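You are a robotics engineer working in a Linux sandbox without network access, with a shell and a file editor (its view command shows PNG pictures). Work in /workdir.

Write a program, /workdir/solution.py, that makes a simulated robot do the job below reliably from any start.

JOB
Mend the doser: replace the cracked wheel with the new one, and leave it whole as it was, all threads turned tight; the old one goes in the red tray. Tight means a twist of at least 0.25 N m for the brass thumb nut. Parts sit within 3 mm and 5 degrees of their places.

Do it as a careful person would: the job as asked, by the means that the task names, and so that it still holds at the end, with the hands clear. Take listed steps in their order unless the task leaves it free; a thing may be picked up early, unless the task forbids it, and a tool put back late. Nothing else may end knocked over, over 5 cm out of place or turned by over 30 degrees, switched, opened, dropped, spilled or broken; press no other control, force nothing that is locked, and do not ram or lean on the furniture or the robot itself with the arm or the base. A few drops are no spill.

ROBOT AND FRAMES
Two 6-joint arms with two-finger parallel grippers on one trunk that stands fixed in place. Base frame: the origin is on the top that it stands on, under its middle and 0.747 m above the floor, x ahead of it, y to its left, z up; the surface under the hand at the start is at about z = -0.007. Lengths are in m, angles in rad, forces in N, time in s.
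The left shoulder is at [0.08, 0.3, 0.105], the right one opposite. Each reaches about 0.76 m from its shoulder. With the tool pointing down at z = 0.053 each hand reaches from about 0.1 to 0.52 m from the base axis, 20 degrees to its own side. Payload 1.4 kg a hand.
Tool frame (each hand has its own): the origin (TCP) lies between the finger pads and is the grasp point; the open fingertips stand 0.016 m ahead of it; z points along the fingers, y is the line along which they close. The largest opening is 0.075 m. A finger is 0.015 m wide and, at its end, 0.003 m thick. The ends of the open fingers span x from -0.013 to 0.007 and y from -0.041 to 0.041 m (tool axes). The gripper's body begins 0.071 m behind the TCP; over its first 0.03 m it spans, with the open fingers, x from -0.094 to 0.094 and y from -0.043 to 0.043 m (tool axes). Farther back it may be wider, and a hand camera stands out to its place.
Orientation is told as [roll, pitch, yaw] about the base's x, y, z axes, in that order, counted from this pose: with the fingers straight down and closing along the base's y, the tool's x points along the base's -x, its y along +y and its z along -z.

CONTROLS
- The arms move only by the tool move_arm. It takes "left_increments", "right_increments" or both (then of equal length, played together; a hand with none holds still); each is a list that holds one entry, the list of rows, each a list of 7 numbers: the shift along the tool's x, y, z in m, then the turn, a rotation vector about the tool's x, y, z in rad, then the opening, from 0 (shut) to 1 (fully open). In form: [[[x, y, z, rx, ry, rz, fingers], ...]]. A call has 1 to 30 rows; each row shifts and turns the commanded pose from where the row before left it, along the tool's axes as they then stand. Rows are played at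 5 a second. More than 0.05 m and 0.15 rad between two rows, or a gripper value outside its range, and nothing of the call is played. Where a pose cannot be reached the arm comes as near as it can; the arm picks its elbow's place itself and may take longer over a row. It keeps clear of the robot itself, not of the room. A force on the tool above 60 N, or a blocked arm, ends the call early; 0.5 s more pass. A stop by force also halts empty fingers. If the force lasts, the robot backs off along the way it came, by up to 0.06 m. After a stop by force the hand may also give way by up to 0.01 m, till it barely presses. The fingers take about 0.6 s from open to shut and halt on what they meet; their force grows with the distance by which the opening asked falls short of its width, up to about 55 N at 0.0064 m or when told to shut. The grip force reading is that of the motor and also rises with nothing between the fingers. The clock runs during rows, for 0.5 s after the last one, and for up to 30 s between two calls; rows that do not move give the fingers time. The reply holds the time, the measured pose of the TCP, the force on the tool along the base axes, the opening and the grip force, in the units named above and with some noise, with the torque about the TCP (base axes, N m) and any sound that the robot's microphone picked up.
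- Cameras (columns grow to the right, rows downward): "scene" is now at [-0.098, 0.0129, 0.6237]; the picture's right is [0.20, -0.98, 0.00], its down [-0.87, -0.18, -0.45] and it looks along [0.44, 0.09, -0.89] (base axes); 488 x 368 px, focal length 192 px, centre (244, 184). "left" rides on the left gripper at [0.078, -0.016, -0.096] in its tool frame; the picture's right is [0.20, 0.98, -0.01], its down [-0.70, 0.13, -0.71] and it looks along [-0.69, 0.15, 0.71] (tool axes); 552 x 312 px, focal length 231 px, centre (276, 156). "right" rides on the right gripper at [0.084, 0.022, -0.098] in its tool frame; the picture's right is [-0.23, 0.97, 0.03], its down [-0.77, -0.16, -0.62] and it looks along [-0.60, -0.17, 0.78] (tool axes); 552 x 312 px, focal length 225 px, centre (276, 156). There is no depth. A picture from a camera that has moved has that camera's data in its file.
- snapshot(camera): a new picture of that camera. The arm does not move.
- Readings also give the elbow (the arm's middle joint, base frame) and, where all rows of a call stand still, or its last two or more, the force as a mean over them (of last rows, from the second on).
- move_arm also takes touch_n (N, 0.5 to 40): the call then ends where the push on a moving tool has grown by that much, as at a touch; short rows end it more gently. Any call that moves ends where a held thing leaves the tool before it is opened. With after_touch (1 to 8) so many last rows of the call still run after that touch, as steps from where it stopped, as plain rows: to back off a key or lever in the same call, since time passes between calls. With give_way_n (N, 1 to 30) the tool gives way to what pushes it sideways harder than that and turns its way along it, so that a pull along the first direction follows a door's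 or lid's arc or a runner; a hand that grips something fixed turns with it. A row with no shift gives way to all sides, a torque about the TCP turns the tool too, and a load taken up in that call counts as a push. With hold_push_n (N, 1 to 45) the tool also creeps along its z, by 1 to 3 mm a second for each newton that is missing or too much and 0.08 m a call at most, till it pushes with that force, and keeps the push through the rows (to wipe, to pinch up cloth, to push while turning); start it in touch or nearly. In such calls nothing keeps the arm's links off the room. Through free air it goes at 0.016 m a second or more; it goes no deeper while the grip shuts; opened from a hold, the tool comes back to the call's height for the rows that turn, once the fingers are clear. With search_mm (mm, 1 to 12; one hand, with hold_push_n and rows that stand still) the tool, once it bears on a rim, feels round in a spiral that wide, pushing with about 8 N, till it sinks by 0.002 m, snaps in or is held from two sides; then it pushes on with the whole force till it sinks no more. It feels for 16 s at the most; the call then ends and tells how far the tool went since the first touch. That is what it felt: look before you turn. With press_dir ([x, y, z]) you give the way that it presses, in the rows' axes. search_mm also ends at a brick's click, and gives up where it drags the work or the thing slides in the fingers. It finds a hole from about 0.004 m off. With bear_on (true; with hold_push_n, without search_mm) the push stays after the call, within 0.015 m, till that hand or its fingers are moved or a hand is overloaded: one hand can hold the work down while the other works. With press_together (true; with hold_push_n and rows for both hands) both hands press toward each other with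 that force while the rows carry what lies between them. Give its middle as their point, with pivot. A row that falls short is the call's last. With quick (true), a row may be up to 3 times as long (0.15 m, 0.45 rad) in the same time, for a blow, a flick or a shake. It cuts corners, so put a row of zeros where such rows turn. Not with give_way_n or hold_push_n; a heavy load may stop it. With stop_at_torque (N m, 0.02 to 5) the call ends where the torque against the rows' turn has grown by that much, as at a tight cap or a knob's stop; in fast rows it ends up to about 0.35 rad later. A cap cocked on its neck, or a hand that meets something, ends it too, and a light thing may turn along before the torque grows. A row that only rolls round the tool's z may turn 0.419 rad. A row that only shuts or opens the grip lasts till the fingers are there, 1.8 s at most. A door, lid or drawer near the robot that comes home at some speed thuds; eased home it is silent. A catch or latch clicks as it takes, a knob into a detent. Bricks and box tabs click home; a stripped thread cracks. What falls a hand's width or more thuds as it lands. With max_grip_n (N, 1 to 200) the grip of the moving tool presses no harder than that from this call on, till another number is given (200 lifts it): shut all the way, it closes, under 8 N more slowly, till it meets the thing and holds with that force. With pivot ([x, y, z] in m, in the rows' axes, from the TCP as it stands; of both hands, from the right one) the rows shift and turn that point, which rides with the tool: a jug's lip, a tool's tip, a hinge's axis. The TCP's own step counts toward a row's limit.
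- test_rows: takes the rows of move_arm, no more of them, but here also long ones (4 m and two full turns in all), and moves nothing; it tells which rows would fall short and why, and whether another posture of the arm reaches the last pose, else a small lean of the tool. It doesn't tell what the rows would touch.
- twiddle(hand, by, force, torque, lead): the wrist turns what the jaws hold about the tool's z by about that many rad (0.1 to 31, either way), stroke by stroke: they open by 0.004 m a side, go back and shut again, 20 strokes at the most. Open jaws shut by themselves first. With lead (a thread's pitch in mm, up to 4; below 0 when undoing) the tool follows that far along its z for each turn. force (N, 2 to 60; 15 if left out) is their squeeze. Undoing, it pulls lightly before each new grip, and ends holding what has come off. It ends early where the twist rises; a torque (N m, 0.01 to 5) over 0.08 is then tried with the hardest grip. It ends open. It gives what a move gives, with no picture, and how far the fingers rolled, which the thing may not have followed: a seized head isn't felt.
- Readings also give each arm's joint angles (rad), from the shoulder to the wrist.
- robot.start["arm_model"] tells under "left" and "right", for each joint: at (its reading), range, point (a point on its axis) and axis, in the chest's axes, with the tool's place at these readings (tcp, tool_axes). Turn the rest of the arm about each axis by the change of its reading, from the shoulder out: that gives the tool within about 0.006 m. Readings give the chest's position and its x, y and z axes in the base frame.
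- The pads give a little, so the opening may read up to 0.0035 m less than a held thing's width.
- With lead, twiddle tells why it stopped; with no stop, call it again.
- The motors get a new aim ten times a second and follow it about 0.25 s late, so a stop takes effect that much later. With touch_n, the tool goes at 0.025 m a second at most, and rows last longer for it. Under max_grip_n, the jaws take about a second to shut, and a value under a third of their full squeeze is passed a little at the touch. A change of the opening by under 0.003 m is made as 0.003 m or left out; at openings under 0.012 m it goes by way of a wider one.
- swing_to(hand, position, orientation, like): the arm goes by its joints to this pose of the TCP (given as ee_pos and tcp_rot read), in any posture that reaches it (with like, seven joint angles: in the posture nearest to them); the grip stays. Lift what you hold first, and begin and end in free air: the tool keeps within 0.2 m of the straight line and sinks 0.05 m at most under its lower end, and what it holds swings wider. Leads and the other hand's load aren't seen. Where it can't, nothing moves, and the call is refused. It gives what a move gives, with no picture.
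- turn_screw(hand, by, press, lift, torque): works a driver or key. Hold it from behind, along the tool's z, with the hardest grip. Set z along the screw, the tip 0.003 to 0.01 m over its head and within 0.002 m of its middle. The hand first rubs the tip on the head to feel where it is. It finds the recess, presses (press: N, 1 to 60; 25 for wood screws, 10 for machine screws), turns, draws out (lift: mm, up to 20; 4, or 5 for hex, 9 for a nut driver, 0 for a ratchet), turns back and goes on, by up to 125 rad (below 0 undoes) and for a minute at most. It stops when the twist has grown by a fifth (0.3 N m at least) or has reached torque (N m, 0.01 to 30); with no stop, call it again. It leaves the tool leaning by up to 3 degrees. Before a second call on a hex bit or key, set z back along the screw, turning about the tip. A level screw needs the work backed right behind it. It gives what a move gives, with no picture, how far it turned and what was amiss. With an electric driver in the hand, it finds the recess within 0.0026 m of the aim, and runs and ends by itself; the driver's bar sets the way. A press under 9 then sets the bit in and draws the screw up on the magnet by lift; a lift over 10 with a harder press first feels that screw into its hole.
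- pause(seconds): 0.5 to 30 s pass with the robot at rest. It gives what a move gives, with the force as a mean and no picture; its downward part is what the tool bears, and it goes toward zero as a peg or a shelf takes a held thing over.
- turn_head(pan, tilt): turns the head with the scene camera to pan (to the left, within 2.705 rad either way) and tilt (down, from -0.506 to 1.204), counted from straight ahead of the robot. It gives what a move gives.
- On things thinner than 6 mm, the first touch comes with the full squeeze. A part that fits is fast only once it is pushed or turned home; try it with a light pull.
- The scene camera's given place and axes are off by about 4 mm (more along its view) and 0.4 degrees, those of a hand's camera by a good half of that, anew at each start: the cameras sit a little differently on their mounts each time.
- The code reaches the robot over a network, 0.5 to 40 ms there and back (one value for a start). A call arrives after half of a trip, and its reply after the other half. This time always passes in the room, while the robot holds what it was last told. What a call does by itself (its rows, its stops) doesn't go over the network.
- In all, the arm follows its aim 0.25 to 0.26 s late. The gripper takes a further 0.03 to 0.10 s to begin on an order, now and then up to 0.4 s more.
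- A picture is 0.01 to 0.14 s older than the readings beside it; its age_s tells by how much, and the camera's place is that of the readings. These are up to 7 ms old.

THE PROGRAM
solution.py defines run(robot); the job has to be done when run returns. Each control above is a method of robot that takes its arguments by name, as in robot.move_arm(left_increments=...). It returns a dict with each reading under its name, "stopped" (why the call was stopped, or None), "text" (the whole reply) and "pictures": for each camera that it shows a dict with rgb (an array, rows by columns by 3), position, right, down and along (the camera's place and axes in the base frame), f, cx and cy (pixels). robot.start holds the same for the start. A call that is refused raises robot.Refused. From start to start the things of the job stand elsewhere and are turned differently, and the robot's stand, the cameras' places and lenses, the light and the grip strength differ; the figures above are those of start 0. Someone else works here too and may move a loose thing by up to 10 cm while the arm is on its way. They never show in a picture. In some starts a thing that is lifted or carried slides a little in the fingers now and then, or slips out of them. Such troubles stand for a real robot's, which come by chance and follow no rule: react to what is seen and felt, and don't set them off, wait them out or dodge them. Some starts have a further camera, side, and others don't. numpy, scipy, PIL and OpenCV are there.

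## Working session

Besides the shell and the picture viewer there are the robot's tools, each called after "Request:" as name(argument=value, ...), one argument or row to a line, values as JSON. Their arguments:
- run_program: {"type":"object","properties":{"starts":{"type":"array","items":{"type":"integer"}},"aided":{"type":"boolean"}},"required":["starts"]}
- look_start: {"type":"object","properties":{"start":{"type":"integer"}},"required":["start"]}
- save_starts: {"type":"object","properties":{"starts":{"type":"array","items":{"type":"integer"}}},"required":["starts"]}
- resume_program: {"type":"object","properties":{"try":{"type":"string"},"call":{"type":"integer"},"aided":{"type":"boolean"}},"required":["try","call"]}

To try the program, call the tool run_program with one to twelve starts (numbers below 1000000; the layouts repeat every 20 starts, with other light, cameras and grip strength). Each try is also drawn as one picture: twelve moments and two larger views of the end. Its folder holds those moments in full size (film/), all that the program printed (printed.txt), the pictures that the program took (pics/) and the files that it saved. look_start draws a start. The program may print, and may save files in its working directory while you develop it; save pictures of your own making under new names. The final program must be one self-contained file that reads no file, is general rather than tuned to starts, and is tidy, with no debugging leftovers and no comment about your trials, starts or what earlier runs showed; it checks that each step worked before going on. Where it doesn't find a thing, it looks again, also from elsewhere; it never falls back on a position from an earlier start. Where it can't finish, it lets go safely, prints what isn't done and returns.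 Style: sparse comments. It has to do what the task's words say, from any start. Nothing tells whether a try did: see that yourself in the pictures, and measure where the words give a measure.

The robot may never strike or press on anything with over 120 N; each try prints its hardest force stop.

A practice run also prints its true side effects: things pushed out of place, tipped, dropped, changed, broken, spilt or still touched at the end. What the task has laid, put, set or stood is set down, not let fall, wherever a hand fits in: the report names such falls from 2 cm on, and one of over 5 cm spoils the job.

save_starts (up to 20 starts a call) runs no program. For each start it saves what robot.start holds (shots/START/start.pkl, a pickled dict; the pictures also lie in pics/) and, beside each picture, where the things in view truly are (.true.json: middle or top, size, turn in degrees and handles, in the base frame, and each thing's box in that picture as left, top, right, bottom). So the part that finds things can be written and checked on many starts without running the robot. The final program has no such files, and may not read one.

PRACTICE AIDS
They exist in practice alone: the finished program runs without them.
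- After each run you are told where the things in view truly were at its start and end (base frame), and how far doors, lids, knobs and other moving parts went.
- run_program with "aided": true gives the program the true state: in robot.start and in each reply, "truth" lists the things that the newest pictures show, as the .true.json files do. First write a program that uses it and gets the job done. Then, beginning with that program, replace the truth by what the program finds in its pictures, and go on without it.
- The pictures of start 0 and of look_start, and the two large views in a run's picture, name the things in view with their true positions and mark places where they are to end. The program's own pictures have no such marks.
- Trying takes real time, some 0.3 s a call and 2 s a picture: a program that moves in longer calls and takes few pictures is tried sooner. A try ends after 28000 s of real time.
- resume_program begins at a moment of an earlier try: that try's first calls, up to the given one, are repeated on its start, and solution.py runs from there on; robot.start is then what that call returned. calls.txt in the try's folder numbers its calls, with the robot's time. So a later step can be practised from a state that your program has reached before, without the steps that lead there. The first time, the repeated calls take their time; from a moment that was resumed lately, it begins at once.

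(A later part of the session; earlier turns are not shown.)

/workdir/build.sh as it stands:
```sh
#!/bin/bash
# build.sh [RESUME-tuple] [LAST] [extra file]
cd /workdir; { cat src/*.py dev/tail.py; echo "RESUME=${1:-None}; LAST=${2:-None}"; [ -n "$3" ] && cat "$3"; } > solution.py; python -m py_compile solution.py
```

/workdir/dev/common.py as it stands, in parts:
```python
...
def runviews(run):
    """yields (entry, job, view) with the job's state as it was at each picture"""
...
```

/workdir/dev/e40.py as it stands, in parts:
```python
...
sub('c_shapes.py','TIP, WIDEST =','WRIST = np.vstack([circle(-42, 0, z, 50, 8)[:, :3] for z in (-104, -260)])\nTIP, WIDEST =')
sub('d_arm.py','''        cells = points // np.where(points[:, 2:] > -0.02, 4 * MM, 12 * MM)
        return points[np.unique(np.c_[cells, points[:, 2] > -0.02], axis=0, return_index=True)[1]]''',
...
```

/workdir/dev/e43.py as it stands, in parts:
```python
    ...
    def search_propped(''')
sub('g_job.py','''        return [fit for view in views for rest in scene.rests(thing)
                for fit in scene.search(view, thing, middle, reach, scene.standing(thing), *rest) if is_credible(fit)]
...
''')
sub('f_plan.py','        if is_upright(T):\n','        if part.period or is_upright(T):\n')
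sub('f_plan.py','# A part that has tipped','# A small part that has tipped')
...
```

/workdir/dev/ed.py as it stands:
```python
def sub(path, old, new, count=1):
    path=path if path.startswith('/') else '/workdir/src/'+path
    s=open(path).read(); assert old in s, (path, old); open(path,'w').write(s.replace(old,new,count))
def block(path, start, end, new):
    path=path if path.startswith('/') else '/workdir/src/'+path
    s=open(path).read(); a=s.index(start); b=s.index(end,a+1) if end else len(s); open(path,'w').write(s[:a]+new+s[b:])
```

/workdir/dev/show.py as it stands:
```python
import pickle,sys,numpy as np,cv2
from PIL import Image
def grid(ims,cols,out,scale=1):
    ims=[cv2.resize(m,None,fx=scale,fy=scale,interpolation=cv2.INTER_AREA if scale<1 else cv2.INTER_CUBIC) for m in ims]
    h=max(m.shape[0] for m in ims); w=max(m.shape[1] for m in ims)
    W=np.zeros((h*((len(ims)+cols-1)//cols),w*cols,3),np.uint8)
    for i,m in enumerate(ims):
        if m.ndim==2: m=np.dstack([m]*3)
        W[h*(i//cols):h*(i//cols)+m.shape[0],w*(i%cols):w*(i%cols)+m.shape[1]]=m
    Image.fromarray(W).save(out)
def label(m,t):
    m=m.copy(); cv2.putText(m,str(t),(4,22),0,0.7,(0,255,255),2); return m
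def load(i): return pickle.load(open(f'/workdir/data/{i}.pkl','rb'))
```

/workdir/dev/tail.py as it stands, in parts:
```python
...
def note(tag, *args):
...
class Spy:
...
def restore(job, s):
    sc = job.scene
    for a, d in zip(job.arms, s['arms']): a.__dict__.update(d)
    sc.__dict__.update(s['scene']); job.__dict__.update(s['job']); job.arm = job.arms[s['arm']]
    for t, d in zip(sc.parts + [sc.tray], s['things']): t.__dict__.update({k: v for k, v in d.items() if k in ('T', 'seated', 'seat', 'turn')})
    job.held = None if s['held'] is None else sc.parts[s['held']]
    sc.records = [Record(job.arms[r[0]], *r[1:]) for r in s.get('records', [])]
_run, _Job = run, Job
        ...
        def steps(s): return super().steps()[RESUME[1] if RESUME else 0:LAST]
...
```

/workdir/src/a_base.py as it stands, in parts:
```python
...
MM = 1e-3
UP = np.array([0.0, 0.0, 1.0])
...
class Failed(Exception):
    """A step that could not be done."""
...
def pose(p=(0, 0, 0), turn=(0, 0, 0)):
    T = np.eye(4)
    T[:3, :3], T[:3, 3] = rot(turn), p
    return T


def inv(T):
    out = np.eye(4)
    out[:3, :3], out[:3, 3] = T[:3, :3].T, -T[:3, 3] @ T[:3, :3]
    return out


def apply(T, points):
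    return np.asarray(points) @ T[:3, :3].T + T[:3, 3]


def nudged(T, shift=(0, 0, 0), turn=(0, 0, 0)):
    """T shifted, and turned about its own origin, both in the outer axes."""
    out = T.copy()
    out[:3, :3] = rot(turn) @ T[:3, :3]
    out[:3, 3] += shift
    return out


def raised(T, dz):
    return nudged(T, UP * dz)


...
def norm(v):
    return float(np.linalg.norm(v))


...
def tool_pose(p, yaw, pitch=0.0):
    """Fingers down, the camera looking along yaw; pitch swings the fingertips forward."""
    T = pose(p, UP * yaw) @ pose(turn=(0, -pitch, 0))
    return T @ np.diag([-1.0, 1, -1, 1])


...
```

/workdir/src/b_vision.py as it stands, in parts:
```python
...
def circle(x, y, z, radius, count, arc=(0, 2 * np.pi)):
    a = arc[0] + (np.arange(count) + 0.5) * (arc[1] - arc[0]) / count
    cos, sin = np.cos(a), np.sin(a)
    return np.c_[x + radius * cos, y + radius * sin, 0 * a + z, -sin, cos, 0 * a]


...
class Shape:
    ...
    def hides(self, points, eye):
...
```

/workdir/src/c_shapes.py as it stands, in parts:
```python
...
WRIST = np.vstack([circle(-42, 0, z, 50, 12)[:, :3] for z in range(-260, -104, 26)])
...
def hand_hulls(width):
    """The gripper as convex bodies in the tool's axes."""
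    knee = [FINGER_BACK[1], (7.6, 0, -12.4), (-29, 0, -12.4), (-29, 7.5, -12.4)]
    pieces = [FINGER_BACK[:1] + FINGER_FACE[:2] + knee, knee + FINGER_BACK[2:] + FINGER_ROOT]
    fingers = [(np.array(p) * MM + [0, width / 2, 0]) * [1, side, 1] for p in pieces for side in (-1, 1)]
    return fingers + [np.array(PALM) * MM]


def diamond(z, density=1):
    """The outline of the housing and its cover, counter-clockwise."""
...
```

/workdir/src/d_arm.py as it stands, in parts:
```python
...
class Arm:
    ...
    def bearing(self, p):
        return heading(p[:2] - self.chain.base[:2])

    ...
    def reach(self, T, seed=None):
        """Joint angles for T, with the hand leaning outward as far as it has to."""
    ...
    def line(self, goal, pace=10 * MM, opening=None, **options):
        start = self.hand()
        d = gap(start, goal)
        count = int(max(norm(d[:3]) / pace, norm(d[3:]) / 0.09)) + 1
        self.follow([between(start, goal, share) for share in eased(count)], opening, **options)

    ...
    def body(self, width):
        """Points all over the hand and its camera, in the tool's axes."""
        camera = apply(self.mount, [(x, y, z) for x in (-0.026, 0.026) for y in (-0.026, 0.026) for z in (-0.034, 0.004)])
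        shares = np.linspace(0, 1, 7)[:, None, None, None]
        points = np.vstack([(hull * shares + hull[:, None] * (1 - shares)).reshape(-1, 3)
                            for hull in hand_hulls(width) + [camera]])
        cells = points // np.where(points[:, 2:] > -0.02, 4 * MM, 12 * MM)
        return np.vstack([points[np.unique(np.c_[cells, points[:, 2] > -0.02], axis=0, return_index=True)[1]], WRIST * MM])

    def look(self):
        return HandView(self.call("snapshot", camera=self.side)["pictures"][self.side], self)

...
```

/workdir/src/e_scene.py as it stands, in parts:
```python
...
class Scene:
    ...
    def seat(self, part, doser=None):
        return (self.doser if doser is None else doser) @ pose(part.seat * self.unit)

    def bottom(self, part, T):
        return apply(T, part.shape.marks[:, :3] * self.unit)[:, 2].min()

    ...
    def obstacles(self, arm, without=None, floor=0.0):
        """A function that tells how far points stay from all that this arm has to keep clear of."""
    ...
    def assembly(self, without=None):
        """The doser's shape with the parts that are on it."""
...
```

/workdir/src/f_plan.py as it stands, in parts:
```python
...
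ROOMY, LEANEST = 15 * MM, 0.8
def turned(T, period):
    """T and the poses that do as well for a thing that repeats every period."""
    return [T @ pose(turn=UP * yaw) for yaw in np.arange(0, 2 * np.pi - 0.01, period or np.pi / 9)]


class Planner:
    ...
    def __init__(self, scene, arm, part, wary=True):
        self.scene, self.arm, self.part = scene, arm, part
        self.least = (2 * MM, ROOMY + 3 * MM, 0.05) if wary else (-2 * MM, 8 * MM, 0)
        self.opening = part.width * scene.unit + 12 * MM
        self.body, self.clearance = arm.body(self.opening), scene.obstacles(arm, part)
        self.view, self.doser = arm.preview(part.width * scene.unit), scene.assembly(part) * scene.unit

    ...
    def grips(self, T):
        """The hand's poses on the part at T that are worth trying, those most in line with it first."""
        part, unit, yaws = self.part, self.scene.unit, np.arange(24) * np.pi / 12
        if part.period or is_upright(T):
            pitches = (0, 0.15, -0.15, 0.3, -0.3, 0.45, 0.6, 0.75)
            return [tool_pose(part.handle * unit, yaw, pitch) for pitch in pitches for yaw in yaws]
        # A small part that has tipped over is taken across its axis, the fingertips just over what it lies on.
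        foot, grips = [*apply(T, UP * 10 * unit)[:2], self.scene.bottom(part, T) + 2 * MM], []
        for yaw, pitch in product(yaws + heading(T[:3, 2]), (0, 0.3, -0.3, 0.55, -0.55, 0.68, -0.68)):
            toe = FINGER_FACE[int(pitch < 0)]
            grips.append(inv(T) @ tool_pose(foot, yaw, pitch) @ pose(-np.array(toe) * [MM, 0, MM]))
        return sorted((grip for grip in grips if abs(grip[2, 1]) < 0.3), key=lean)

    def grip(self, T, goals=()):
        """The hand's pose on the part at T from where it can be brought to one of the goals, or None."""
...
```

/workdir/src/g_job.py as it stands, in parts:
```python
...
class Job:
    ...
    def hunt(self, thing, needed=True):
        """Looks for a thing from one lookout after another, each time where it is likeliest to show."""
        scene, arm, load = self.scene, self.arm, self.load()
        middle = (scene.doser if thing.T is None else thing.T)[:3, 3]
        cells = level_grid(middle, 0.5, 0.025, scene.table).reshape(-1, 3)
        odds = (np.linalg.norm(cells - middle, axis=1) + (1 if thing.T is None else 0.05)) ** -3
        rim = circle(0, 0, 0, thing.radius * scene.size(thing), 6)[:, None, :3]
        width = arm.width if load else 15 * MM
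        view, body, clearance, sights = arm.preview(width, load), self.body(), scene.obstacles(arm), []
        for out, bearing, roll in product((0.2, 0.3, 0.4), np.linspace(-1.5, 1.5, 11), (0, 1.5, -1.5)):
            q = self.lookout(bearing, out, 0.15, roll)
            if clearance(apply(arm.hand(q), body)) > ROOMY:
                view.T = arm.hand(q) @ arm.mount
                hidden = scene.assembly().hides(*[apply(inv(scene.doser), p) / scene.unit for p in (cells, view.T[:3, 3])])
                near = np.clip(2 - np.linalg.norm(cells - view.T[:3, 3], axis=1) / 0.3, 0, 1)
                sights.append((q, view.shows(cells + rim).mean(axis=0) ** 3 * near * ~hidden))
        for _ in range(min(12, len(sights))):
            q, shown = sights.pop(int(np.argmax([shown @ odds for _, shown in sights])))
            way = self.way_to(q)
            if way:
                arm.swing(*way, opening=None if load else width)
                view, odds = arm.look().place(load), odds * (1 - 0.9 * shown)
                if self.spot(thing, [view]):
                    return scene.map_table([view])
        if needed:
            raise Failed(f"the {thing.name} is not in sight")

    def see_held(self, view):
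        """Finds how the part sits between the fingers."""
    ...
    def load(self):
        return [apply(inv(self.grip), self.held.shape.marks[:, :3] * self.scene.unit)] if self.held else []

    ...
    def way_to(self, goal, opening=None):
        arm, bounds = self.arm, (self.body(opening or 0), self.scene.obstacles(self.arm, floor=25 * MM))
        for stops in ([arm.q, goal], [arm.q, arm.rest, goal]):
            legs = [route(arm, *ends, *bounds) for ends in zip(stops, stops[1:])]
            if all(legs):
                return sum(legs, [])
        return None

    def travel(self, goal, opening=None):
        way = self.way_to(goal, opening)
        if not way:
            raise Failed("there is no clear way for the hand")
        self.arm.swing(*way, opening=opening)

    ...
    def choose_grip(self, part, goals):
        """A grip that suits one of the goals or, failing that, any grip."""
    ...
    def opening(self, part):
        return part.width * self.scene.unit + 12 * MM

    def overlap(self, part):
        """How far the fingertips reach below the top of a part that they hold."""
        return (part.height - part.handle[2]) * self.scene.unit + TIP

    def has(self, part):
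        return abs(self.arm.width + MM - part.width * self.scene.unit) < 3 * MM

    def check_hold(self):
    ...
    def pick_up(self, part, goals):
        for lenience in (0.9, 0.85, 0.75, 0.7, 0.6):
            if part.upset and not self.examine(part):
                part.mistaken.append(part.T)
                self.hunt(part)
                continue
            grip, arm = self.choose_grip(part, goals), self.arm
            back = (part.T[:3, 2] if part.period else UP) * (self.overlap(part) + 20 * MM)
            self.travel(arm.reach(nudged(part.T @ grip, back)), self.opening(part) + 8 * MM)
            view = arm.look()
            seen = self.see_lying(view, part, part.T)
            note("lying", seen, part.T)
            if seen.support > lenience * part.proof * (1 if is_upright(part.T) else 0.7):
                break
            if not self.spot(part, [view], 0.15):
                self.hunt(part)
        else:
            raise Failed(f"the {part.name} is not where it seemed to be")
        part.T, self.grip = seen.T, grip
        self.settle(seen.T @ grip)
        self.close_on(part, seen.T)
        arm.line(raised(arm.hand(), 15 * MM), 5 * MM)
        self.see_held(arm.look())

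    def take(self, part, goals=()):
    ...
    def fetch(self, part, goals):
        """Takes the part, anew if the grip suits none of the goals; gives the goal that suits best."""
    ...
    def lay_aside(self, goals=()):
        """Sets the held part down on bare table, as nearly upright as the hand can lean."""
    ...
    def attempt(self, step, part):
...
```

```bash
cd /workdir/dev; python - <<'E'
from ed import *
block('d_arm.py','        camera = apply(self.mount','    def look(self)','''        camera = apply(self.mount, list(product((-0.026, 0.026), (-0.026, 0.026), (-0.034, 0.004))))
        shares = np.linspace(0, 1, 7)[:, None, None, None]
        points = np.vstack([(hull * shares + hull[:, None] * (1 - shares)).reshape(-1, 3)
                            for hull in hand_hulls(width) + [camera]])
        tips = points[:, 2:] > -0.02
        cells = np.c_[points // np.where(tips, 4 * MM, 12 * MM), tips]
        return np.vstack([points[np.unique(cells, axis=0, return_index=True)[1]], WRIST * MM])

''')
sub('g_job.py','''                hidden = scene.assembly().hides(*[apply(inv(scene.doser), p) / scene.unit for p in (cells, view.T[:3, 3])])
''','''                hidden = doser.hides(*[apply(inv(scene.doser), p) for p in (cells, view.T[:3, 3])])
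''')
sub('g_job.py','''        width = arm.width if load else 15 * MM
''','''        width, doser = arm.width if load else 15 * MM, scene.assembly() * scene.unit
''')
E
cd ..; ./final.sh; cp -r src dev/src_045
```

```text
1721 solution.py
```

Request:
run_program(
  starts=[340,341,342,343,344,345,346,347,348,349,350,351],
)

```text
start 340: the program ran to its end; ended at 721 s after 524 calls; force stops 0; side effects: none; picture: runs/045_start340/film.png
truly, at the start (base frame, m): new wheel middle [0.154, -0.008, 0.009], turned 24.0 degrees; doser cover middle [0.304, 0.076, 0.088], turned -134.0 degrees; brass thumb nut middle [0.357, 0.131, 0.074], turned -134.0 degrees; brass thumb nut middle [0.25, 0.021, 0.074], turned -134.0 degrees; black doser knob middle [0.304, 0.076, 0.094], turned -134.0 degrees; cracked wheel middle [0.304, 0.076, 0.065], turned -134.0 degrees; red tray top [0.477, 0.322, -0.003], turned -132.0 degrees; red tray middle [0.477, 0.322, 0.006], turned -132.0 degrees; leaflet middle [0.599, -0.124, 0.13], turned -137.0 degrees
truly, at the end (base frame, m): new wheel middle [0.304, 0.077, 0.065], turned 46.0 degrees; doser cover middle [0.304, 0.077, 0.088], turned -134.0 degrees; brass thumb nut middle [0.357, 0.131, 0.074], turned 119.0 degrees; brass thumb nut middle [0.25, 0.021, 0.074], turned 144.0 degrees; black doser knob middle [0.304, 0.076, 0.094], turned -134.0 degrees; cracked wheel middle [0.479, 0.322, 0.013], turned -42.0 degrees; red tray top [0.477, 0.322, -0.003], turned -132.0 degrees; red tray middle [0.477, 0.322, 0.006], turned -132.0 degrees; leaflet middle [0.599, -0.124, 0.13], turned -137.0 degrees
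The doser is mended.

start 341: the program ran to its end; ended at 801 s after 534 calls; force stops 0; side effects: none; picture: runs/045_start341/film.png
truly, at the start (base frame, m): new wheel middle [0.37, -0.314, 0.01], turned 57.0 degrees; leaflet middle [0.609, 0.066, 0.134], turned -69.0 degrees
truly, at the end (base frame, m): new wheel middle [0.312, -0.056, 0.064], turned 37.0 degrees; doser cover middle [0.313, -0.055, 0.086], turned -83.0 degrees; brass thumb nut middle [0.304, 0.018, 0.072], turned 110.0 degrees; black doser knob middle [0.151, -0.044, 0.006], turned -170.0 degrees; cracked wheel middle [0.255, 0.206, 0.014], turned -63.0 degrees; red tray top [0.255, 0.205, -0.002], turned -92.0 degrees; red tray middle [0.255, 0.205, 0.007], turned -92.0 degrees
Trouble: the right arm was stopped: stopped in row 6 (right hand): the held thing left the tool; the commanded pose is now the measured one.
Trouble: the right thumb nut cannot be reached.
Trouble: the right thumb nut cannot be reached.
Trouble: the right thumb nut cannot be reached.
Trouble: the right thumb nut cannot be reached.
Trouble: the right thumb nut cannot be reached.
Trouble: the right thumb nut cannot be reached.
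Stopped: seven tries with the right thumb nut came to nothing.
Not done: screw tight the right thumb nut; put on the knob.

start 342: the program ran to its end; ended at 767 s after 549 calls; force stops 0; side effects: none; picture: runs/045_start342/film.png
truly, at the start (base frame, m): doser cover middle [0.348, 0.234, 0.091], turned -129.0 degrees; brass thumb nut middle [0.396, 0.293, 0.076], turned -129.0 degrees; black doser knob middle [0.347, 0.234, 0.097], turned -129.0 degrees; cracked wheel middle [0.347, 0.234, 0.068], turned -129.0 degrees; red tray top [0.482, 0.469, 0.0], turned -133.0 degrees; red tray middle [0.482, 0.469, 0.008], turned -133.0 degrees; leaflet middle [0.651, 0.121, 0.135], turned -146.0 degrees
truly, at the end (base frame, m): new wheel middle [0.347, 0.234, 0.068], turned 170.0 degrees; doser cover middle [0.348, 0.234, 0.091], turned -129.0 degrees; brass thumb nut middle [0.396, 0.293, 0.076], turned -15.0 degrees; brass thumb nut middle [0.299, 0.175, 0.076], turned -151.0 degrees; black doser knob middle [0.347, 0.234, 0.097], turned -128.0 degrees; cracked wheel middle [0.484, 0.47, 0.016], turned -142.0 degrees; red tray middle [0.482, 0.469, 0.008], turned -133.0 degrees; sealed noodle cup middle [0.116, -0.628, 0.311], turned -127.0 degrees
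The doser is mended.

start 343: the program ran to its end; ended at 824 s after 590 calls; force stops 0; side effects: none; picture: runs/045_start343/film.png
truly, at the start (base frame, m): doser cover middle [0.199, 0.229, 0.087], turned -97.0 degrees; brass thumb nut middle [0.207, 0.306, 0.073], turned -97.0 degrees; cracked wheel middle [0.198, 0.229, 0.064], turned -97.0 degrees; red tray top [0.232, 0.502, -0.005], turned -96.0 degrees; leaflet middle [0.481, 0.301, 0.131], turned -111.0 degrees; red tray middle [0.232, 0.502, 0.003], turned -96.0 degrees; sealed noodle cup middle [0.471, -0.622, 0.301], turned -95.0 degrees
truly, at the end (base frame, m): new wheel middle [0.198, 0.229, 0.064], turned -156.0 degrees; doser cover middle [0.198, 0.229, 0.087], turned -97.0 degrees; brass thumb nut middle [0.207, 0.306, 0.073], turned -33.0 degrees; brass thumb nut middle [0.189, 0.151, 0.073], turned -114.0 degrees; black doser knob middle [0.198, 0.229, 0.094], turned -96.0 degrees; cracked wheel middle [0.235, 0.501, 0.012], turned -46.0 degrees; red tray top [0.232, 0.502, -0.005], turned -96.0 degrees; red tray middle [0.232, 0.502, 0.003], turned -96.0 degrees; leaflet middle [0.481, 0.301, 0.131], turned -111.0 degrees; sealed noodle cup middle [0.471, -0.622, 0.301], turned -95.0 degrees; sealed noodle cup middle [0.451, -0.788, 0.301], turned -95.0 degrees
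The doser is mended.

start 344: the program ran to its end; ended at 722 s after 517 calls; force stops 0; side effects: none; picture: runs/045_start344/film.png
truly, at the start (base frame, m): doser cover middle [0.299, 0.166, 0.092], turned -132.0 degrees; brass thumb nut middle [0.348, 0.221, 0.078], turned -132.0 degrees; red tray top [0.478, 0.385, 0.004], turned -121.0 degrees; red tray middle [0.478, 0.385, 0.012], turned -121.0 degrees; leaflet middle [0.606, -0.019, 0.13], turned -123.0 degrees
truly, at the end (base frame, m): new wheel middle [0.299, 0.166, 0.07], turned -72.0 degrees; doser cover middle [0.3, 0.166, 0.092], turned -132.0 degrees; brass thumb nut middle [0.348, 0.221, 0.078], turned 107.0 degrees; brass thumb nut middle [0.249, 0.111, 0.078], turned 55.0 degrees; black doser knob middle [0.299, 0.166, 0.098], turned -132.0 degrees; cracked wheel middle [0.477, 0.387, 0.02], turned -90.0 degrees; red tray top [0.478, 0.385, 0.004], turned -121.0 degrees; red tray middle [0.478, 0.385, 0.012], turned -121.0 degrees
The doser is mended.

start 345: the program ran to its end; ended at 756 s after 542 calls; force stops 0; side effects: none; picture: runs/045_start345/film.png
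truly, at the start (base frame, m): new wheel middle [0.353, -0.131, 0.014], turned 57.0 degrees; doser cover middle [0.31, -0.322, 0.091], turned 142.0 degrees; brass thumb nut middle [0.37, -0.369, 0.077], turned 142.0 degrees; black doser knob middle [0.31, -0.322, 0.097], turned 142.0 degrees; cracked wheel middle [0.31, -0.322, 0.069], turned 142.0 degrees; red tray top [0.569, -0.465, 0.002], turned 137.0 degrees; red tray middle [0.569, -0.465, 0.01], turned 137.0 degrees; leaflet middle [0.209, -0.623, 0.127], turned 137.0 degrees
truly, at the end (base frame, m): new wheel middle [0.31, -0.321, 0.069], turned 81.0 degrees; doser cover middle [0.31, -0.322, 0.091], turned 141.0 degrees; brass thumb nut middle [0.251, -0.275, 0.077], turned 139.0 degrees; black doser knob middle [0.31, -0.322, 0.097], turned 140.0 degrees; cracked wheel middle [0.569, -0.469, 0.018], turned -94.0 degrees; red tray top [0.569, -0.465, 0.002], turned 137.0 degrees; leaflet middle [0.209, -0.623, 0.127], turned 137.0 degrees; red tray middle [0.569, -0.465, 0.01], turned 137.0 degrees
The doser is mended.

start 346: the program ran to its end; ended at 767 s after 543 calls; force stops 0; side effects: none; picture: runs/045_start346/film.png
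truly, at the start (base frame, m): new wheel middle [0.106, -0.11, 0.01], turned -8.0 degrees; doser cover middle [0.378, 0.149, 0.091], turned -136.0 degrees; brass thumb nut middle [0.434, 0.205, 0.076], turned -136.0 degrees; black doser knob middle [0.378, 0.15, 0.097], turned -136.0 degrees; cracked wheel middle [0.378, 0.15, 0.067], turned -136.0 degrees; red tray top [0.545, 0.34, -0.002], turned -130.0 degrees; red tray middle [0.545, 0.34, 0.006], turned -130.0 degrees; leaflet middle [0.528, -0.153, 0.127], turned -129.0 degrees
truly, at the end (base frame, m): new wheel middle [0.378, 0.15, 0.067], turned 104.0 degrees; doser cover middle [0.379, 0.15, 0.091], turned -135.0 degrees; brass thumb nut middle [0.434, 0.205, 0.076], turned -51.0 degrees; brass thumb nut middle [0.322, 0.095, 0.076], turned 176.0 degrees; black doser knob middle [0.378, 0.15, 0.097], turned -135.0 degrees; cracked wheel middle [0.549, 0.34, 0.014], turned -100.0 degrees; red tray top [0.545, 0.34, -0.002], turned -130.0 degrees; leaflet middle [0.528, -0.153, 0.127], turned -129.0 degrees; red tray middle [0.545, 0.34, 0.006], turned -130.0 degrees; sealed noodle cup middle [0.057, -0.683, 0.304], turned -133.0 degrees
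The doser is mended.

start 347: the program ran to its end; ended at 813 s after 597 calls; force stops 0; side effects: none; picture: runs/045_start347/film.png
truly, at the start (base frame, m): new wheel middle [0.118, 0.074, 0.01], turned -137.0 degrees; doser cover middle [0.308, 0.166, 0.09], turned -137.0 degrees; brass thumb nut middle [0.364, 0.219, 0.075], turned -137.0 degrees; brass thumb nut middle [0.25, 0.113, 0.075], turned -137.0 degrees; black doser knob middle [0.307, 0.166, 0.096], turned -137.0 degrees; cracked wheel middle [0.307, 0.166, 0.066], turned -137.0 degrees; red tray top [0.474, 0.396, -0.002], turned -147.0 degrees; red tray middle [0.474, 0.396, 0.006], turned -147.0 degrees; leaflet middle [0.597, 0.036, 0.118], turned -134.0 degrees
truly, at the end (base frame, m): new wheel middle [0.307, 0.166, 0.066], turned -137.0 degrees; doser cover middle [0.308, 0.166, 0.09], turned -137.0 degrees; brass thumb nut middle [0.364, 0.219, 0.075], turned 83.0 degrees; brass thumb nut middle [0.25, 0.113, 0.075], turned -129.0 degrees; black doser knob middle [0.307, 0.166, 0.096], turned -137.0 degrees; cracked wheel middle [0.474, 0.396, 0.014], turned -37.0 degrees; red tray top [0.474, 0.396, -0.002], turned -147.0 degrees; red tray middle [0.474, 0.396, 0.006], turned -147.0 degrees
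The doser is mended.

start 348: the program ran to its end; ended at 782 s after 564 calls; force stops 0; side effects: none; picture: runs/045_start348/film.png
truly, at the start (base frame, m): doser cover middle [0.368, 0.219, 0.085], turned -139.0 degrees; brass thumb nut middle [0.424, 0.268, 0.071], turned -139.0 degrees; black doser knob middle [0.368, 0.22, 0.091], turned -139.0 degrees; cracked wheel middle [0.368, 0.22, 0.063], turned -139.0 degrees; red tray middle [0.543, 0.44, 0.006], turned -140.0 degrees; leaflet middle [0.637, -0.025, 0.126], turned -141.0 degrees
truly, at the end (base frame, m): new wheel middle [0.368, 0.22, 0.063], turned -19.0 degrees; doser cover middle [0.369, 0.22, 0.085], turned -139.0 degrees; brass thumb nut middle [0.424, 0.268, 0.071], turned 62.0 degrees; brass thumb nut middle [0.311, 0.171, 0.071], turned 144.0 degrees; black doser knob middle [0.368, 0.22, 0.091], turned -138.0 degrees; cracked wheel middle [0.539, 0.44, 0.013], turned 51.0 degrees; red tray top [0.543, 0.44, -0.003], turned -140.0 degrees; red tray middle [0.543, 0.44, 0.006], turned -140.0 degrees
The doser is mended.

start 349: the program ran to its end; ended at 725 s after 512 calls; force stops 0; side effects: none; picture: runs/045_start349/film.png
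truly, at the start (base frame, m): new wheel middle [0.359, -0.249, 0.01], turned -87.0 degrees; red tray top [0.277, 0.207, -0.003], turned -75.0 degrees; red tray middle [0.277, 0.207, 0.006], turned -75.0 degrees; leaflet middle [0.609, -0.011, 0.123], turned -84.0 degrees
truly, at the end (base frame, m): new wheel middle [0.312, -0.069, 0.066], turned -86.0 degrees; doser cover middle [0.313, -0.069, 0.089], turned -85.0 degrees; brass thumb nut middle [0.306, 0.008, 0.075], turned 159.0 degrees; cracked wheel middle [0.275, 0.211, 0.014], turned -64.0 degrees; red tray top [0.277, 0.207, -0.003], turned -75.0 degrees; red tray middle [0.277, 0.207, 0.006], turned -75.0 degrees
The doser is mended.

start 350: the program ran to its end; ended at 814 s after 577 calls; force stops 0; side effects: none; picture: runs/045_start350/film.png
truly, at the start (base frame, m): new wheel middle [0.158, -0.207, 0.009], turned 93.0 degrees; doser cover middle [0.314, -0.095, 0.091], turned -88.0 degrees; brass thumb nut middle [0.311, -0.015, 0.076], turned -88.0 degrees; brass thumb nut middle [0.317, -0.175, 0.076], turned -88.0 degrees; black doser knob middle [0.314, -0.095, 0.097], turned -88.0 degrees; cracked wheel middle [0.314, -0.095, 0.067], turned -88.0 degrees; red tray top [0.268, 0.157, -0.004], turned -96.0 degrees; red tray middle [0.268, 0.157, 0.004], turned -96.0 degrees; leaflet middle [0.651, -0.033, 0.122], turned -84.0 degrees
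truly, at the end (base frame, m): new wheel middle [0.314, -0.095, 0.067], turned 92.0 degrees; doser cover middle [0.315, -0.094, 0.091], turned -88.0 degrees; brass thumb nut middle [0.311, -0.015, 0.076], turned -111.0 degrees; brass thumb nut middle [0.317, -0.175, 0.076], turned -81.0 degrees; black doser knob middle [0.314, -0.095, 0.097], turned -89.0 degrees; cracked wheel middle [0.269, 0.16, 0.013], turned -47.0 degrees; red tray top [0.268, 0.157, -0.004], turned -96.0 degrees; red tray middle [0.268, 0.157, 0.004], turned -96.0 degrees
The doser is mended.

start 351: the program ran to its end; ended at 727 s after 540 calls; force stops 0; side effects: none; picture: runs/045_start351/film.png
truly, at the start (base frame, m): new wheel middle [0.3, -0.279, 0.01], turned 91.0 degrees; red tray top [0.264, 0.181, -0.003], turned -81.0 degrees; red tray middle [0.264, 0.181, 0.006], turned -81.0 degrees; leaflet middle [0.598, -0.022, 0.132], turned -94.0 degrees
truly, at the end (base frame, m): new wheel middle [0.313, -0.068, 0.068], turned 95.0 degrees; doser cover middle [0.313, -0.067, 0.092], turned -85.0 degrees; brass thumb nut middle [0.306, 0.012, 0.077], turned 81.0 degrees; black doser knob middle [0.313, -0.068, 0.099], turned -85.0 degrees; cracked wheel middle [0.268, 0.185, 0.014], turned -51.0 degrees; red tray top [0.264, 0.181, -0.003], turned -81.0 degrees; red tray middle [0.264, 0.181, 0.006], turned -81.0 degrees
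The doser is mended.
```

```bash
cd /workdir/runs/045_start341; ls; ls pics | grep png | tail -30 | tr '\n' ' '
```

```text
calls.txt
film
film.png
pics
printed.txt
solution.py
516_right.png 518_right.png 523_right.png 525_right.png 527_right.png 529_right.png 531_right.png 533_right.png 535_right.png 539_right.png 541_right.png 544_right.png 546_right.png 548_right.png 550_right.png 552_right.png 556_right.png 558_right.png 560_right.png 562_right.png 565_right.png 567_right.png 569_right.png 573_right.png 575_right.png 577_right.png 579_right.png 581_right.png 583_right.png 585_right.png 
```

View /workdir/runs/045_start341/film.png

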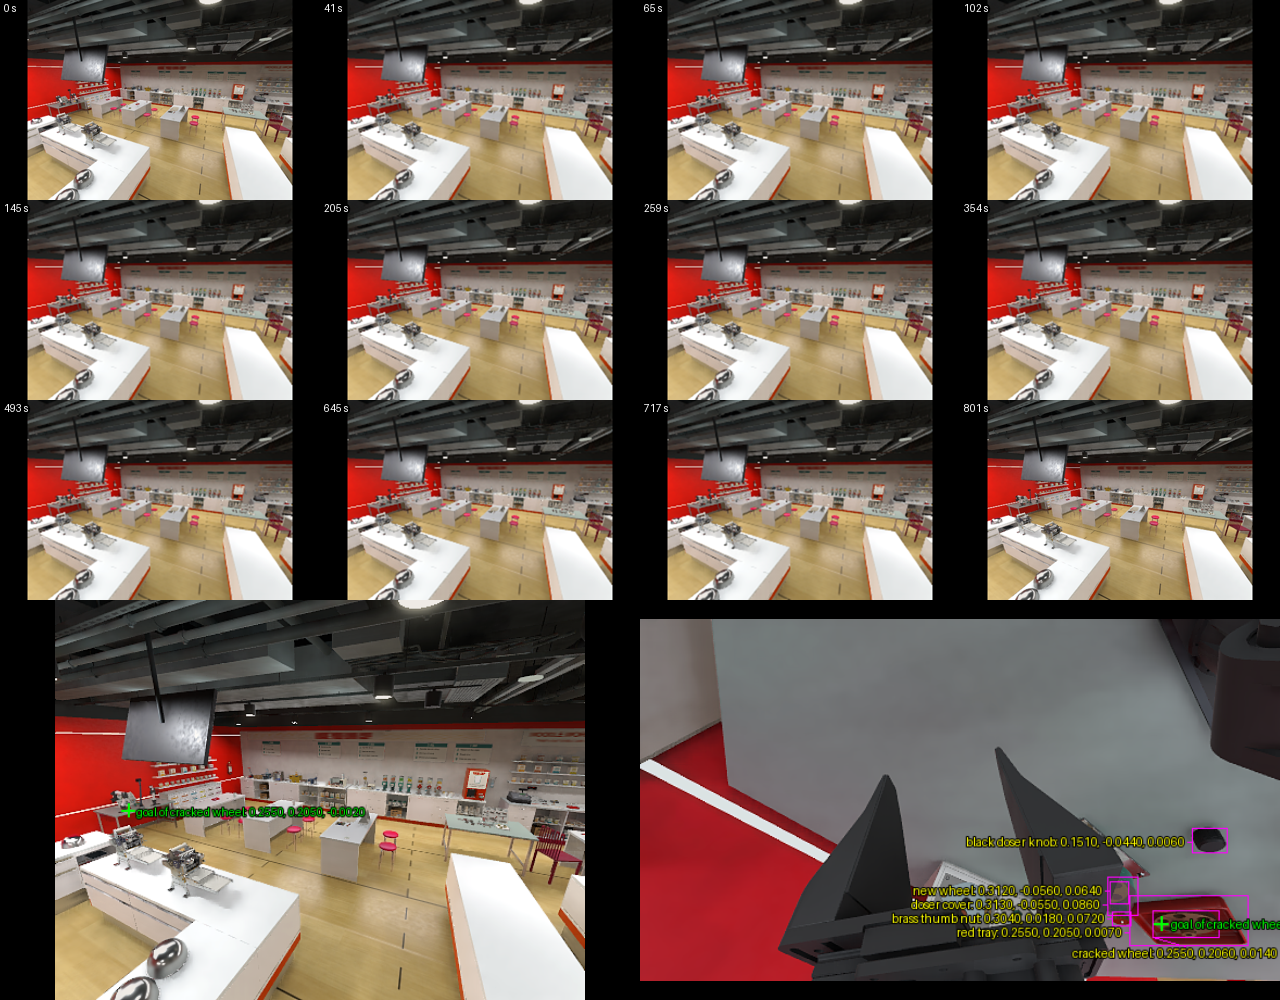

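```bash
cd /workdir/runs/045_start341/pics; python -c "
import cv2,numpy as np
n=[573,575,577,581,583,585]
im=[cv2.imread('%d_right.png'%k) for k in n]
cv2.imwrite('/tmp/a.png',np.vstack([np.hstack(im[i:i+2]) for i in (0,2,4)]))"
```

```text
(no output)
```

View /tmp/a.png

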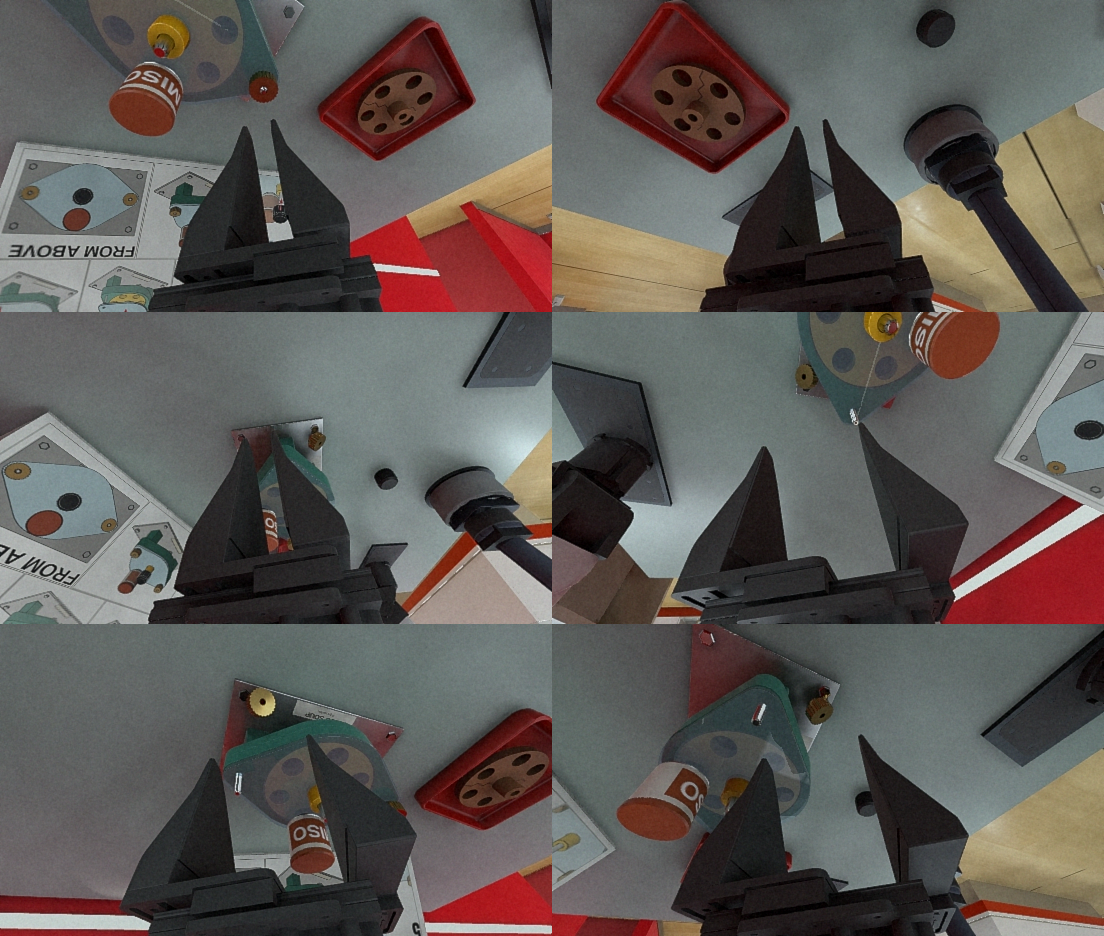

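```bash
cd /workdir; ./build.sh; cat dev/common.py | head -60; cat dev/t12.py | head -40
```

```text
import sys,pickle,time
sys.path.insert(0,'/workdir/dev')
from show import *
import glob
for f in sorted(glob.glob(__import__('os').environ.get('SRC','/workdir/src')+'/*.py')): exec(compile(open(f).read(),f,'exec'))
np.set_printoptions(precision=2,suppress=True,linewidth=200)
def toolT(r,side): return pose(r[side+'_ee_pos'],Rotation.from_euler('xyz',r[side+'_tcp_rot']).as_rotvec())@np.diag([-1.,1,-1,1])
def camT(p): return pose(p['position'],Rotation.from_matrix(np.array([p['right'],p['down'],p['along']]).T).as_rotvec())
def mkview(pic,tool,mount,w):
    v=View(pic,tool@mount); v.blank_out([apply(tool,h) for h in hand_hulls(w)]); v.tool=tool; return v
def draw(v,items,S=2,im=None):
    if im is None:
        im=cv2.resize(v.rgb,None,fx=S,fy=S,interpolation=cv2.INTER_CUBIC)
        cn=cv2.findContours(cv2.resize(v.free.astype(np.uint8),None,fx=S,fy=S),cv2.RETR_LIST,cv2.CHAIN_APPROX_NONE)[0]; cv2.drawContours(im,cn,-1,(90,90,255),1)
    for P,col in items:
        for u in v.project(P):
            x,y=((u+0.5)*S).round().astype(int)
            if 1<=x<im.shape[1]-1 and 1<=y<im.shape[0]-1: im[y-1:y+1,x-1:x+1]=col
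    return im
def about(point,origin,shift,turn):
    B=np.diag([shift]*3+[turn]*3); B[:3,3:]=np.cross(np.eye(3),origin-point).T*turn; return B
def mounts(i,d):
    X=pickle.load(open('/workdir/dev/mount.pkl','rb'))
    return {s:nudged(inv(toolT(d['start'],s))@camT(d['start']['pictures'][s]),X[2*i+k,:3],X[2*i+k,3:]) for k,s in enumerate(('left','right'))}
def truthdoser(t):
    c=t['doser cover']; s=(c['size'][0]+c['size'][1]+c['size'][2]+t['new wheel']['size'][0]+t['new wheel']['size'][1])/(0.174+0.1176+0.052+0.0987+0.1)
    z=np.mean([t['new wheel']['foot_top_z'][0],t['red tray']['foot_top_z'][0],c['foot_top_z'][0]-0.0657*s,c['foot_top_z'][1]-0.1176*s])
    return pose([*np.mean([t[k]['centre'][:2] for k in('cracked wheel','black doser knob')],0),z],UP*np.radians(c['yaw']+90)),s
def replay(i):
    d=load(i)
    class R: start=d['start']
    arms={s:Arm(R,s) for s in('left','right')}; views=[]
    for s in arms: views.append(HandView(d['start']['pictures'][s],arms[s])); views[-1].tag='start'
    for e in d['log']:
        a=arms[e['side']]; a.read(e['last'],np.sign(e['dq'])); views.append(HandView(e['pic'],a)); views[-1].tag=e['tag']
    return d,arms,views
def cached(i):
    d,arms,views=replay(i); c=pickle.load(open(f'/workdir/data/c{i}.pkl','rb')); sc=Scene(list(arms.values()))
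    for k,a in arms.items(): a.mount,a.errors=c['mounts'][k],c['errors'][k]
    sc.doser,sc.unit,sc.doubt=c['doser'],c['unit'],c['doubt']; sc.table=sc.doser[2,3]
    for v in views: v.place()
    return d,arms,views,sc
def runviews(run):
    """yields (entry, job, view) with the job's state as it was at each picture"""
    import re
    run=glob.glob('/workdir/runs/'+run)[0]; i=int(re.search(r'start(\d+)',run)[1])%20; d=load(i)
    class R: start=d['start']; Refused=Exception
    job=Job(R); src=open('/workdir/dev/tail.py').read(); exec(src[src.index('def restore'):src.index('def run(')],globals())
    for e in pickle.load(open(run+'/views.pkl','rb')):
        restore(job,e['state']); a=job.arms[e['side']=='right']
        yield e,job,HandView(dict(rgb=cv2.imdecode(e['png'],1),f=e['f'],cx=e['c'][0],cy=e['c'][1]),a)
def crop(v,items,at,S=3,w=300,h=260):
    im=draw(v,items,S=S); c=v.project(at)*S
    x,y=int(np.clip(c[0]-w/2,0,im.shape[1]-w)),int(np.clip(c[1]-h/2,0,im.shape[0]-h)); return im[y:y+h,x:x+w]
def note(*a): pass
if 'lean' not in globals(): lean=lambda H: np.pi-slant(H)
# offline stress: parts at random places, from random lookouts
from common import *
import re,common
rng=np.random.default_rng(int(sys.argv[1]))
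for run in sys.argv[3:]:
    states=pickle.load(open(run+'/states.pkl','rb'))
    e,job,v=next(runviews(run.split('/')[-1])); sc=job.scene
    for n in range(int(sys.argv[2])):
        k=rng.choice([5,6,7,8,9]); 
        if k not in states: continue
        common.restore(job,copy.deepcopy(states[k])); P=job.steps()[k][2]; t0=time.time()
        while True:
            share=rng.uniform(0,1)*(rng.random()<0.5)
            p=P.T[:3,3]*(1-share)+share*sc.doser[:3,3]+direction(rng.uniform(0,7))*rng.uniform(0.03,0.1)
            r=P.radius*sc.unit*(0.7 if P is sc.cover else 1)
            x,y,_=apply(inv(sc.doser),p)/sc.unit
            if max(abs(x-5)-60,abs(y)-92)*sc.unit<r: continue
            if any(norm(p-t.T[:3,3])<r+t.radius*sc.size(t)*0.8 for t in sc.lying(P)): continue
            if norm(p[:2])<0.065+r or (abs(p[0]-0.06)<0.05+r and abs(abs(p[1])-0.3)<0.12+r): continue
            i,j,_=((p-sc.ground[0,0])/CELL).round().astype(int)
            if sc.heights[i,j]>0: continue
            break
        P.T=job.on_table(nudged(P.T,p-P.T[:3,3],UP*rng.normal()*0.2))
        arm=job.arm; arm.width=0.015
        while True:
            q=job.lookout(np.clip(arm.bearing(p)+rng.normal()*0.5,-1.5,1.5),rng.choice([.2,.3,.4]),0.15,rng.choice([0,1.5,-1.5]))
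            if sc.obstacles(arm)(apply(arm.hand(q),job.body()))>ROOMY: break
        arm.q=q; goals=turned(sc.seat(P),P.period or (0 if P in sc.nuts else 2*np.pi)); out=[]
        for aims,a,wary in product((goals,()),sc.nearest_first(),(True,False)):
            G=Planner(sc,a,P,wary).grip(P.T,aims)
            if G is not None: break
        if G is None: out.append('NO GRIP')
        else:
            if not aims: out.append('regrasp')
            if a is not arm: out.append('far'); arm.q=arm.rest; job.arm=a
            if not wary: out.append('tight')
            g=a.reach(raised(P.T@G,job.overlap(P)+0.02))
            if not job.way_to(g,job.opening(P)+0.008): out.append('NO WAY to')
            if aims and a is arm:
                a.q=a.reach(raised(P.T@G,0.015)); job.held,job.grip,P.T=P,G,None; a.width=P.width*sc.unit
```

Request:
run_program(
  starts=[341],
  aided=true,
)

```text
start 341: the program ran to its end; ended at 981 s after 664 calls; force stops 0; side effects: none; picture: runs/046_start341/film.png
truly, at the start (base frame, m): new wheel middle [0.37, -0.314, 0.01], turned 57.0 degrees; leaflet middle [0.609, 0.066, 0.134], turned -69.0 degrees
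truly, at the end (base frame, m): new wheel middle [0.312, -0.056, 0.064], turned 37.0 degrees; doser cover middle [0.313, -0.056, 0.086], turned -83.0 degrees; brass thumb nut middle [0.304, 0.018, 0.072], turned 66.0 degrees; black doser knob middle [0.313, -0.056, 0.092], turned -83.0 degrees; cracked wheel middle [0.257, 0.207, 0.014], turned -66.0 degrees; red tray top [0.255, 0.205, -0.002], turned -92.0 degrees; red tray middle [0.255, 0.205, 0.007], turned -92.0 degrees
Trouble: the right arm was stopped: stopped in row 8 (right hand): the held thing left the tool; the commanded pose is now the measured one.
The doser is mended.
calls 664 pics 80 clock 980.6 real 1105
```

```bash
cd /workdir/dev; export OMP_NUM_THREADS=1 OPENBLAS_NUM_THREADS=1; cat > t24.py <<'E'
# offline: small parts fallen beside the housing; is there a grip?
from common import *
import common
rng=np.random.default_rng(int(sys.argv[1])); res=[]
for run in sys.argv[3:]:
    states=pickle.load(open('/workdir/runs/'+run+'/states.pkl','rb'))
    e,job,v=next(runviews(run)); sc=job.scene; job.use=lambda a: setattr(job,'arm',a)
    for n in range(int(sys.argv[2])):
        k=rng.choice([7,8,9]); common.restore(job,copy.deepcopy(states[k])); P=job.steps()[k][2]
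        D=diamond(0)
        while True:
            m=D[rng.integers(len(D))]
            if m[0]<10: break
        off=rng.uniform(0,45); p=m[:3]+np.cross(m[3:],UP)*off
        if norm(p)<norm(m[:3]): p=m[:3]-np.cross(m[3:],UP)*off
        z=4.3 if max(abs(p[0]-5)-60,abs(p[1])-92)<0 else 0
        tilt=rng.choice((0,np.pi/2,np.pi) if P is sc.knob else (0,.73,.73,.73,np.pi/2,np.pi))
        T=pose(turn=UP*rng.uniform(0,7))@pose(turn=(0,tilt,0))@pose(-UP*10*sc.unit)
        T=nudged(T,apply(sc.doser,(p+UP*z)*sc.unit)-UP*sc.bottom(P,T)); P.T=T; P.upset=True; t0=time.time(); near=job.arm
        try:
            G=job.choose_grip(P,turned(sc.seat(P),0 if P in sc.nuts else 2*np.pi)); a=job.arm
            if a is not near: a.q=a.rest
            r='ok' if job.way_to(a.reach(raised(P.T@G,job.overlap(P)+0.02)),job.opening(P)+0.008) else 'NOWAY'
            r+=' far'*(a is not near)+' x%.1f'%abs(G[2,1])*bool(abs(G[2,1])>0.3)
        except Failed: r='NONE'
        res.append((off,P.name[-4:],tilt,r,time.time()-t0))
res.sort()
print('; '.join('%.0f %s t%.1f %s'%r[:4] for r in res if r[3]!='ok')); print(sum(r[3][:2]=='ok' for r in res),len(res),'max t %.1f'%max(r[4] for r in res))
E
time python t24.py 0 12 046_start341 043_start320 043_start322 043_start325 043_start330
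```

```text
0  nut t0.7 NONE; 2 knob t3.1 NONE; 2  nut t1.6 NONE; 3 knob t0.0 NONE; 4 knob t0.0 NONE; 4 knob t1.6 NONE; 4 knob t0.0 NONE; 9  nut t0.7 NONE; 11  nut t1.6 NONE; 12 knob t0.0 ok far; 14 knob t1.6 NONE; 15  nut t0.7 NONE; 17  nut t0.7 NONE; 18  nut t0.7 NONE; 19  nut t0.7 NONE; 42  nut t0.7 ok far
46 60 max t 3.0
real	1m6.900s
user	1m6.188s
sys	0m0.274s
```

```bash
cd /workdir/dev; export OMP_NUM_THREADS=1 OPENBLAS_NUM_THREADS=1; cat x7.py; python - <<'E'
from ed import *
sub('f_plan.py','''        self.least = (2 * MM, ROOMY + 3 * MM, 0.05) if wary else (-2 * MM, 8 * MM, 0)
''','''        self.least = (2 * MM, ROOMY + 3 * MM, 0.05) if wary else (-2 * MM, 8 * MM, 0)
        self.askew = 0.3 if wary else 1.0
''')
sub('f_plan.py','if abs(grip[2, 1]) < 0.3), key=lean)','if abs(grip[2, 1]) <= self.askew), key=lean)')
sub('g_job.py','''        return abs(self.arm.width + MM - part.width * self.scene.unit) < 3 * MM
''','''        slack = 12 * MM if part.upset and not part.period else 3 * MM
        return abs(self.arm.width + MM - part.width * self.scene.unit) < slack
''')
E
time python t24.py 0 12 046_start341 043_start320 043_start322 043_start325 043_start330; grep -E '=== step' ../runs/046_start341/log.txt
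```

```text
def _steps(job):
    sc = job.scene
    def make():
        st = {'drop': True}
        def drop(part):
            job.fetch(part, turned(sc.seat(part), 0)); arm = job.arm
            if st.pop('drop', None):
                T = Planner(sc, arm, part).spare_places(job.grip)[0]; b = arm.bearing(T[:3, 3])
                job.travel(arm.reach(tool_pose(T[:3, 3] + UP * 0.085, b, 0.8)))
                arm.grip(0.06)
                raise Failed('injected')
            note('RESULT', part.name, str([(t['centre'], t['tilt']) for t in DEV['truth'] if part.name[-4:] in t['name']]))
            job.lay_aside()
        return drop
    return [('drop', make(), p) for p in (sc.knob, sc.nuts[0], sc.knob, sc.nuts[0], sc.knob, sc.nuts[0])]
_Job.steps = _steps
0  nut t0.7 NONE; 2 knob t3.1 NONE; 2  nut t1.6 ok x0.7; 3 knob t0.0 NONE; 4 knob t0.0 NONE; 4 knob t1.6 NONE; 4 knob t0.0 NONE; 9  nut t0.7 NONE; 11  nut t1.6 ok far x0.7; 12 knob t0.0 ok far; 13 knob t1.6 ok x0.7; 14 knob t1.6 ok x0.9; 15  nut t0.7 ok x0.5; 17  nut t0.7 ok x0.6; 18  nut t0.7 ok x0.5; 19  nut t0.7 ok x0.6; 42  nut t0.7 ok x0.3; 43  nut t0.7 ok x0.3
53 60 max t 3.0
  [31 42s] === step 0 take_off knob
  [52 73s] === step 1 take_off left thumb nut
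  [173 269s] === step 2 take_off right thumb nut
  [262 398s] === step 3 take_off cover
  [281 426s] === step 4 discard cracked wheel
  [308 468s] === step 5 put_on new wheel
  [330 500s] === step 6 put_on cover
  [359 536s] === step 7 screw_on left thumb nut
  [493 761s] === step 8 screw_on right thumb nut
  [629 941s] === step 9 put_on knob
real	1m14.456s
user	1m14.291s
sys	0m0.140s
```

```bash
cd /workdir/dev; python - <<'E'
from ed import *
sub('g_job.py','''        arm.line(raised(arm.hand(), 15 * MM), 5 * MM)
        self.see_held(arm.look())
''','''        self.draw_clear(20 * MM * (seen.T[2, 3] < self.scene.table + 0.04))
        self.see_held(arm.look())

    def draw_clear(self, aside):
        """Lifts the held part a little, and this far aside if it lies close to something."""
        hand, body, clearance = raised(self.arm.hand(), 15 * MM), self.body(), self.scene.obstacles(self.arm)
        goals = [hand] + [nudged(hand, mark[:3]) for mark in circle(0, 0, 0, aside, 12)]
        self.arm.line(max(goals, key=lambda T: min(clearance(apply(T, body)), 5 * MM)), 5 * MM)
''')
E
cat > x13.py <<'E'
def _steps(job):
    sc = job.scene
    def make(rng):
        st = {'drop': True}
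        def drop(part):
            job.fetch(part, turned(sc.seat(part), 0)); arm = job.arm
            if st.pop('drop', None):
                D = diamond(0); D = D[D[:, 0] < -5]
                for _ in range(30):
                    m = D[rng.integers(len(D))]; n = np.cross(m[3:], UP); n *= np.sign(n @ m[:3])
                    p = apply(sc.doser, (m[:3] + n * rng.uniform(0, 18) + UP * 125) * sc.unit)
                    q = arm.reach(tool_pose(p, arm.bearing(p) + rng.uniform(-1, 1)))
                    if job.way_to(q): break
                job.travel(q); arm.grip(0.06)
                raise Failed('injected')
            note('RESULT', part.name); print('OK', part.name)
            job.lay_aside()
        return drop
    def series(_):
        rng = np.random.default_rng(int(abs(sc.doser[0, 3]) * 1e7) % 1000); gone = []
        for p in (sc.knob, sc.nuts[0], sc.nuts[0], sc.knob, sc.nuts[0]):
            if p in gone: continue
            note('=== step', 0, p.name)
            try: _Job.attempt(job, make(rng), p)
            except Failed as e: print('GAVE UP', e); gone.append(p)
    return [('drop', series, sc.knob)]
_Job.steps = _steps
_print = print
def print(*a, **k):
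    if 'injected' not in str(a) or k: _print(*a, **k)
E
cd ..; ./build.sh None None dev/x13.py
```

```text
(no output)
```

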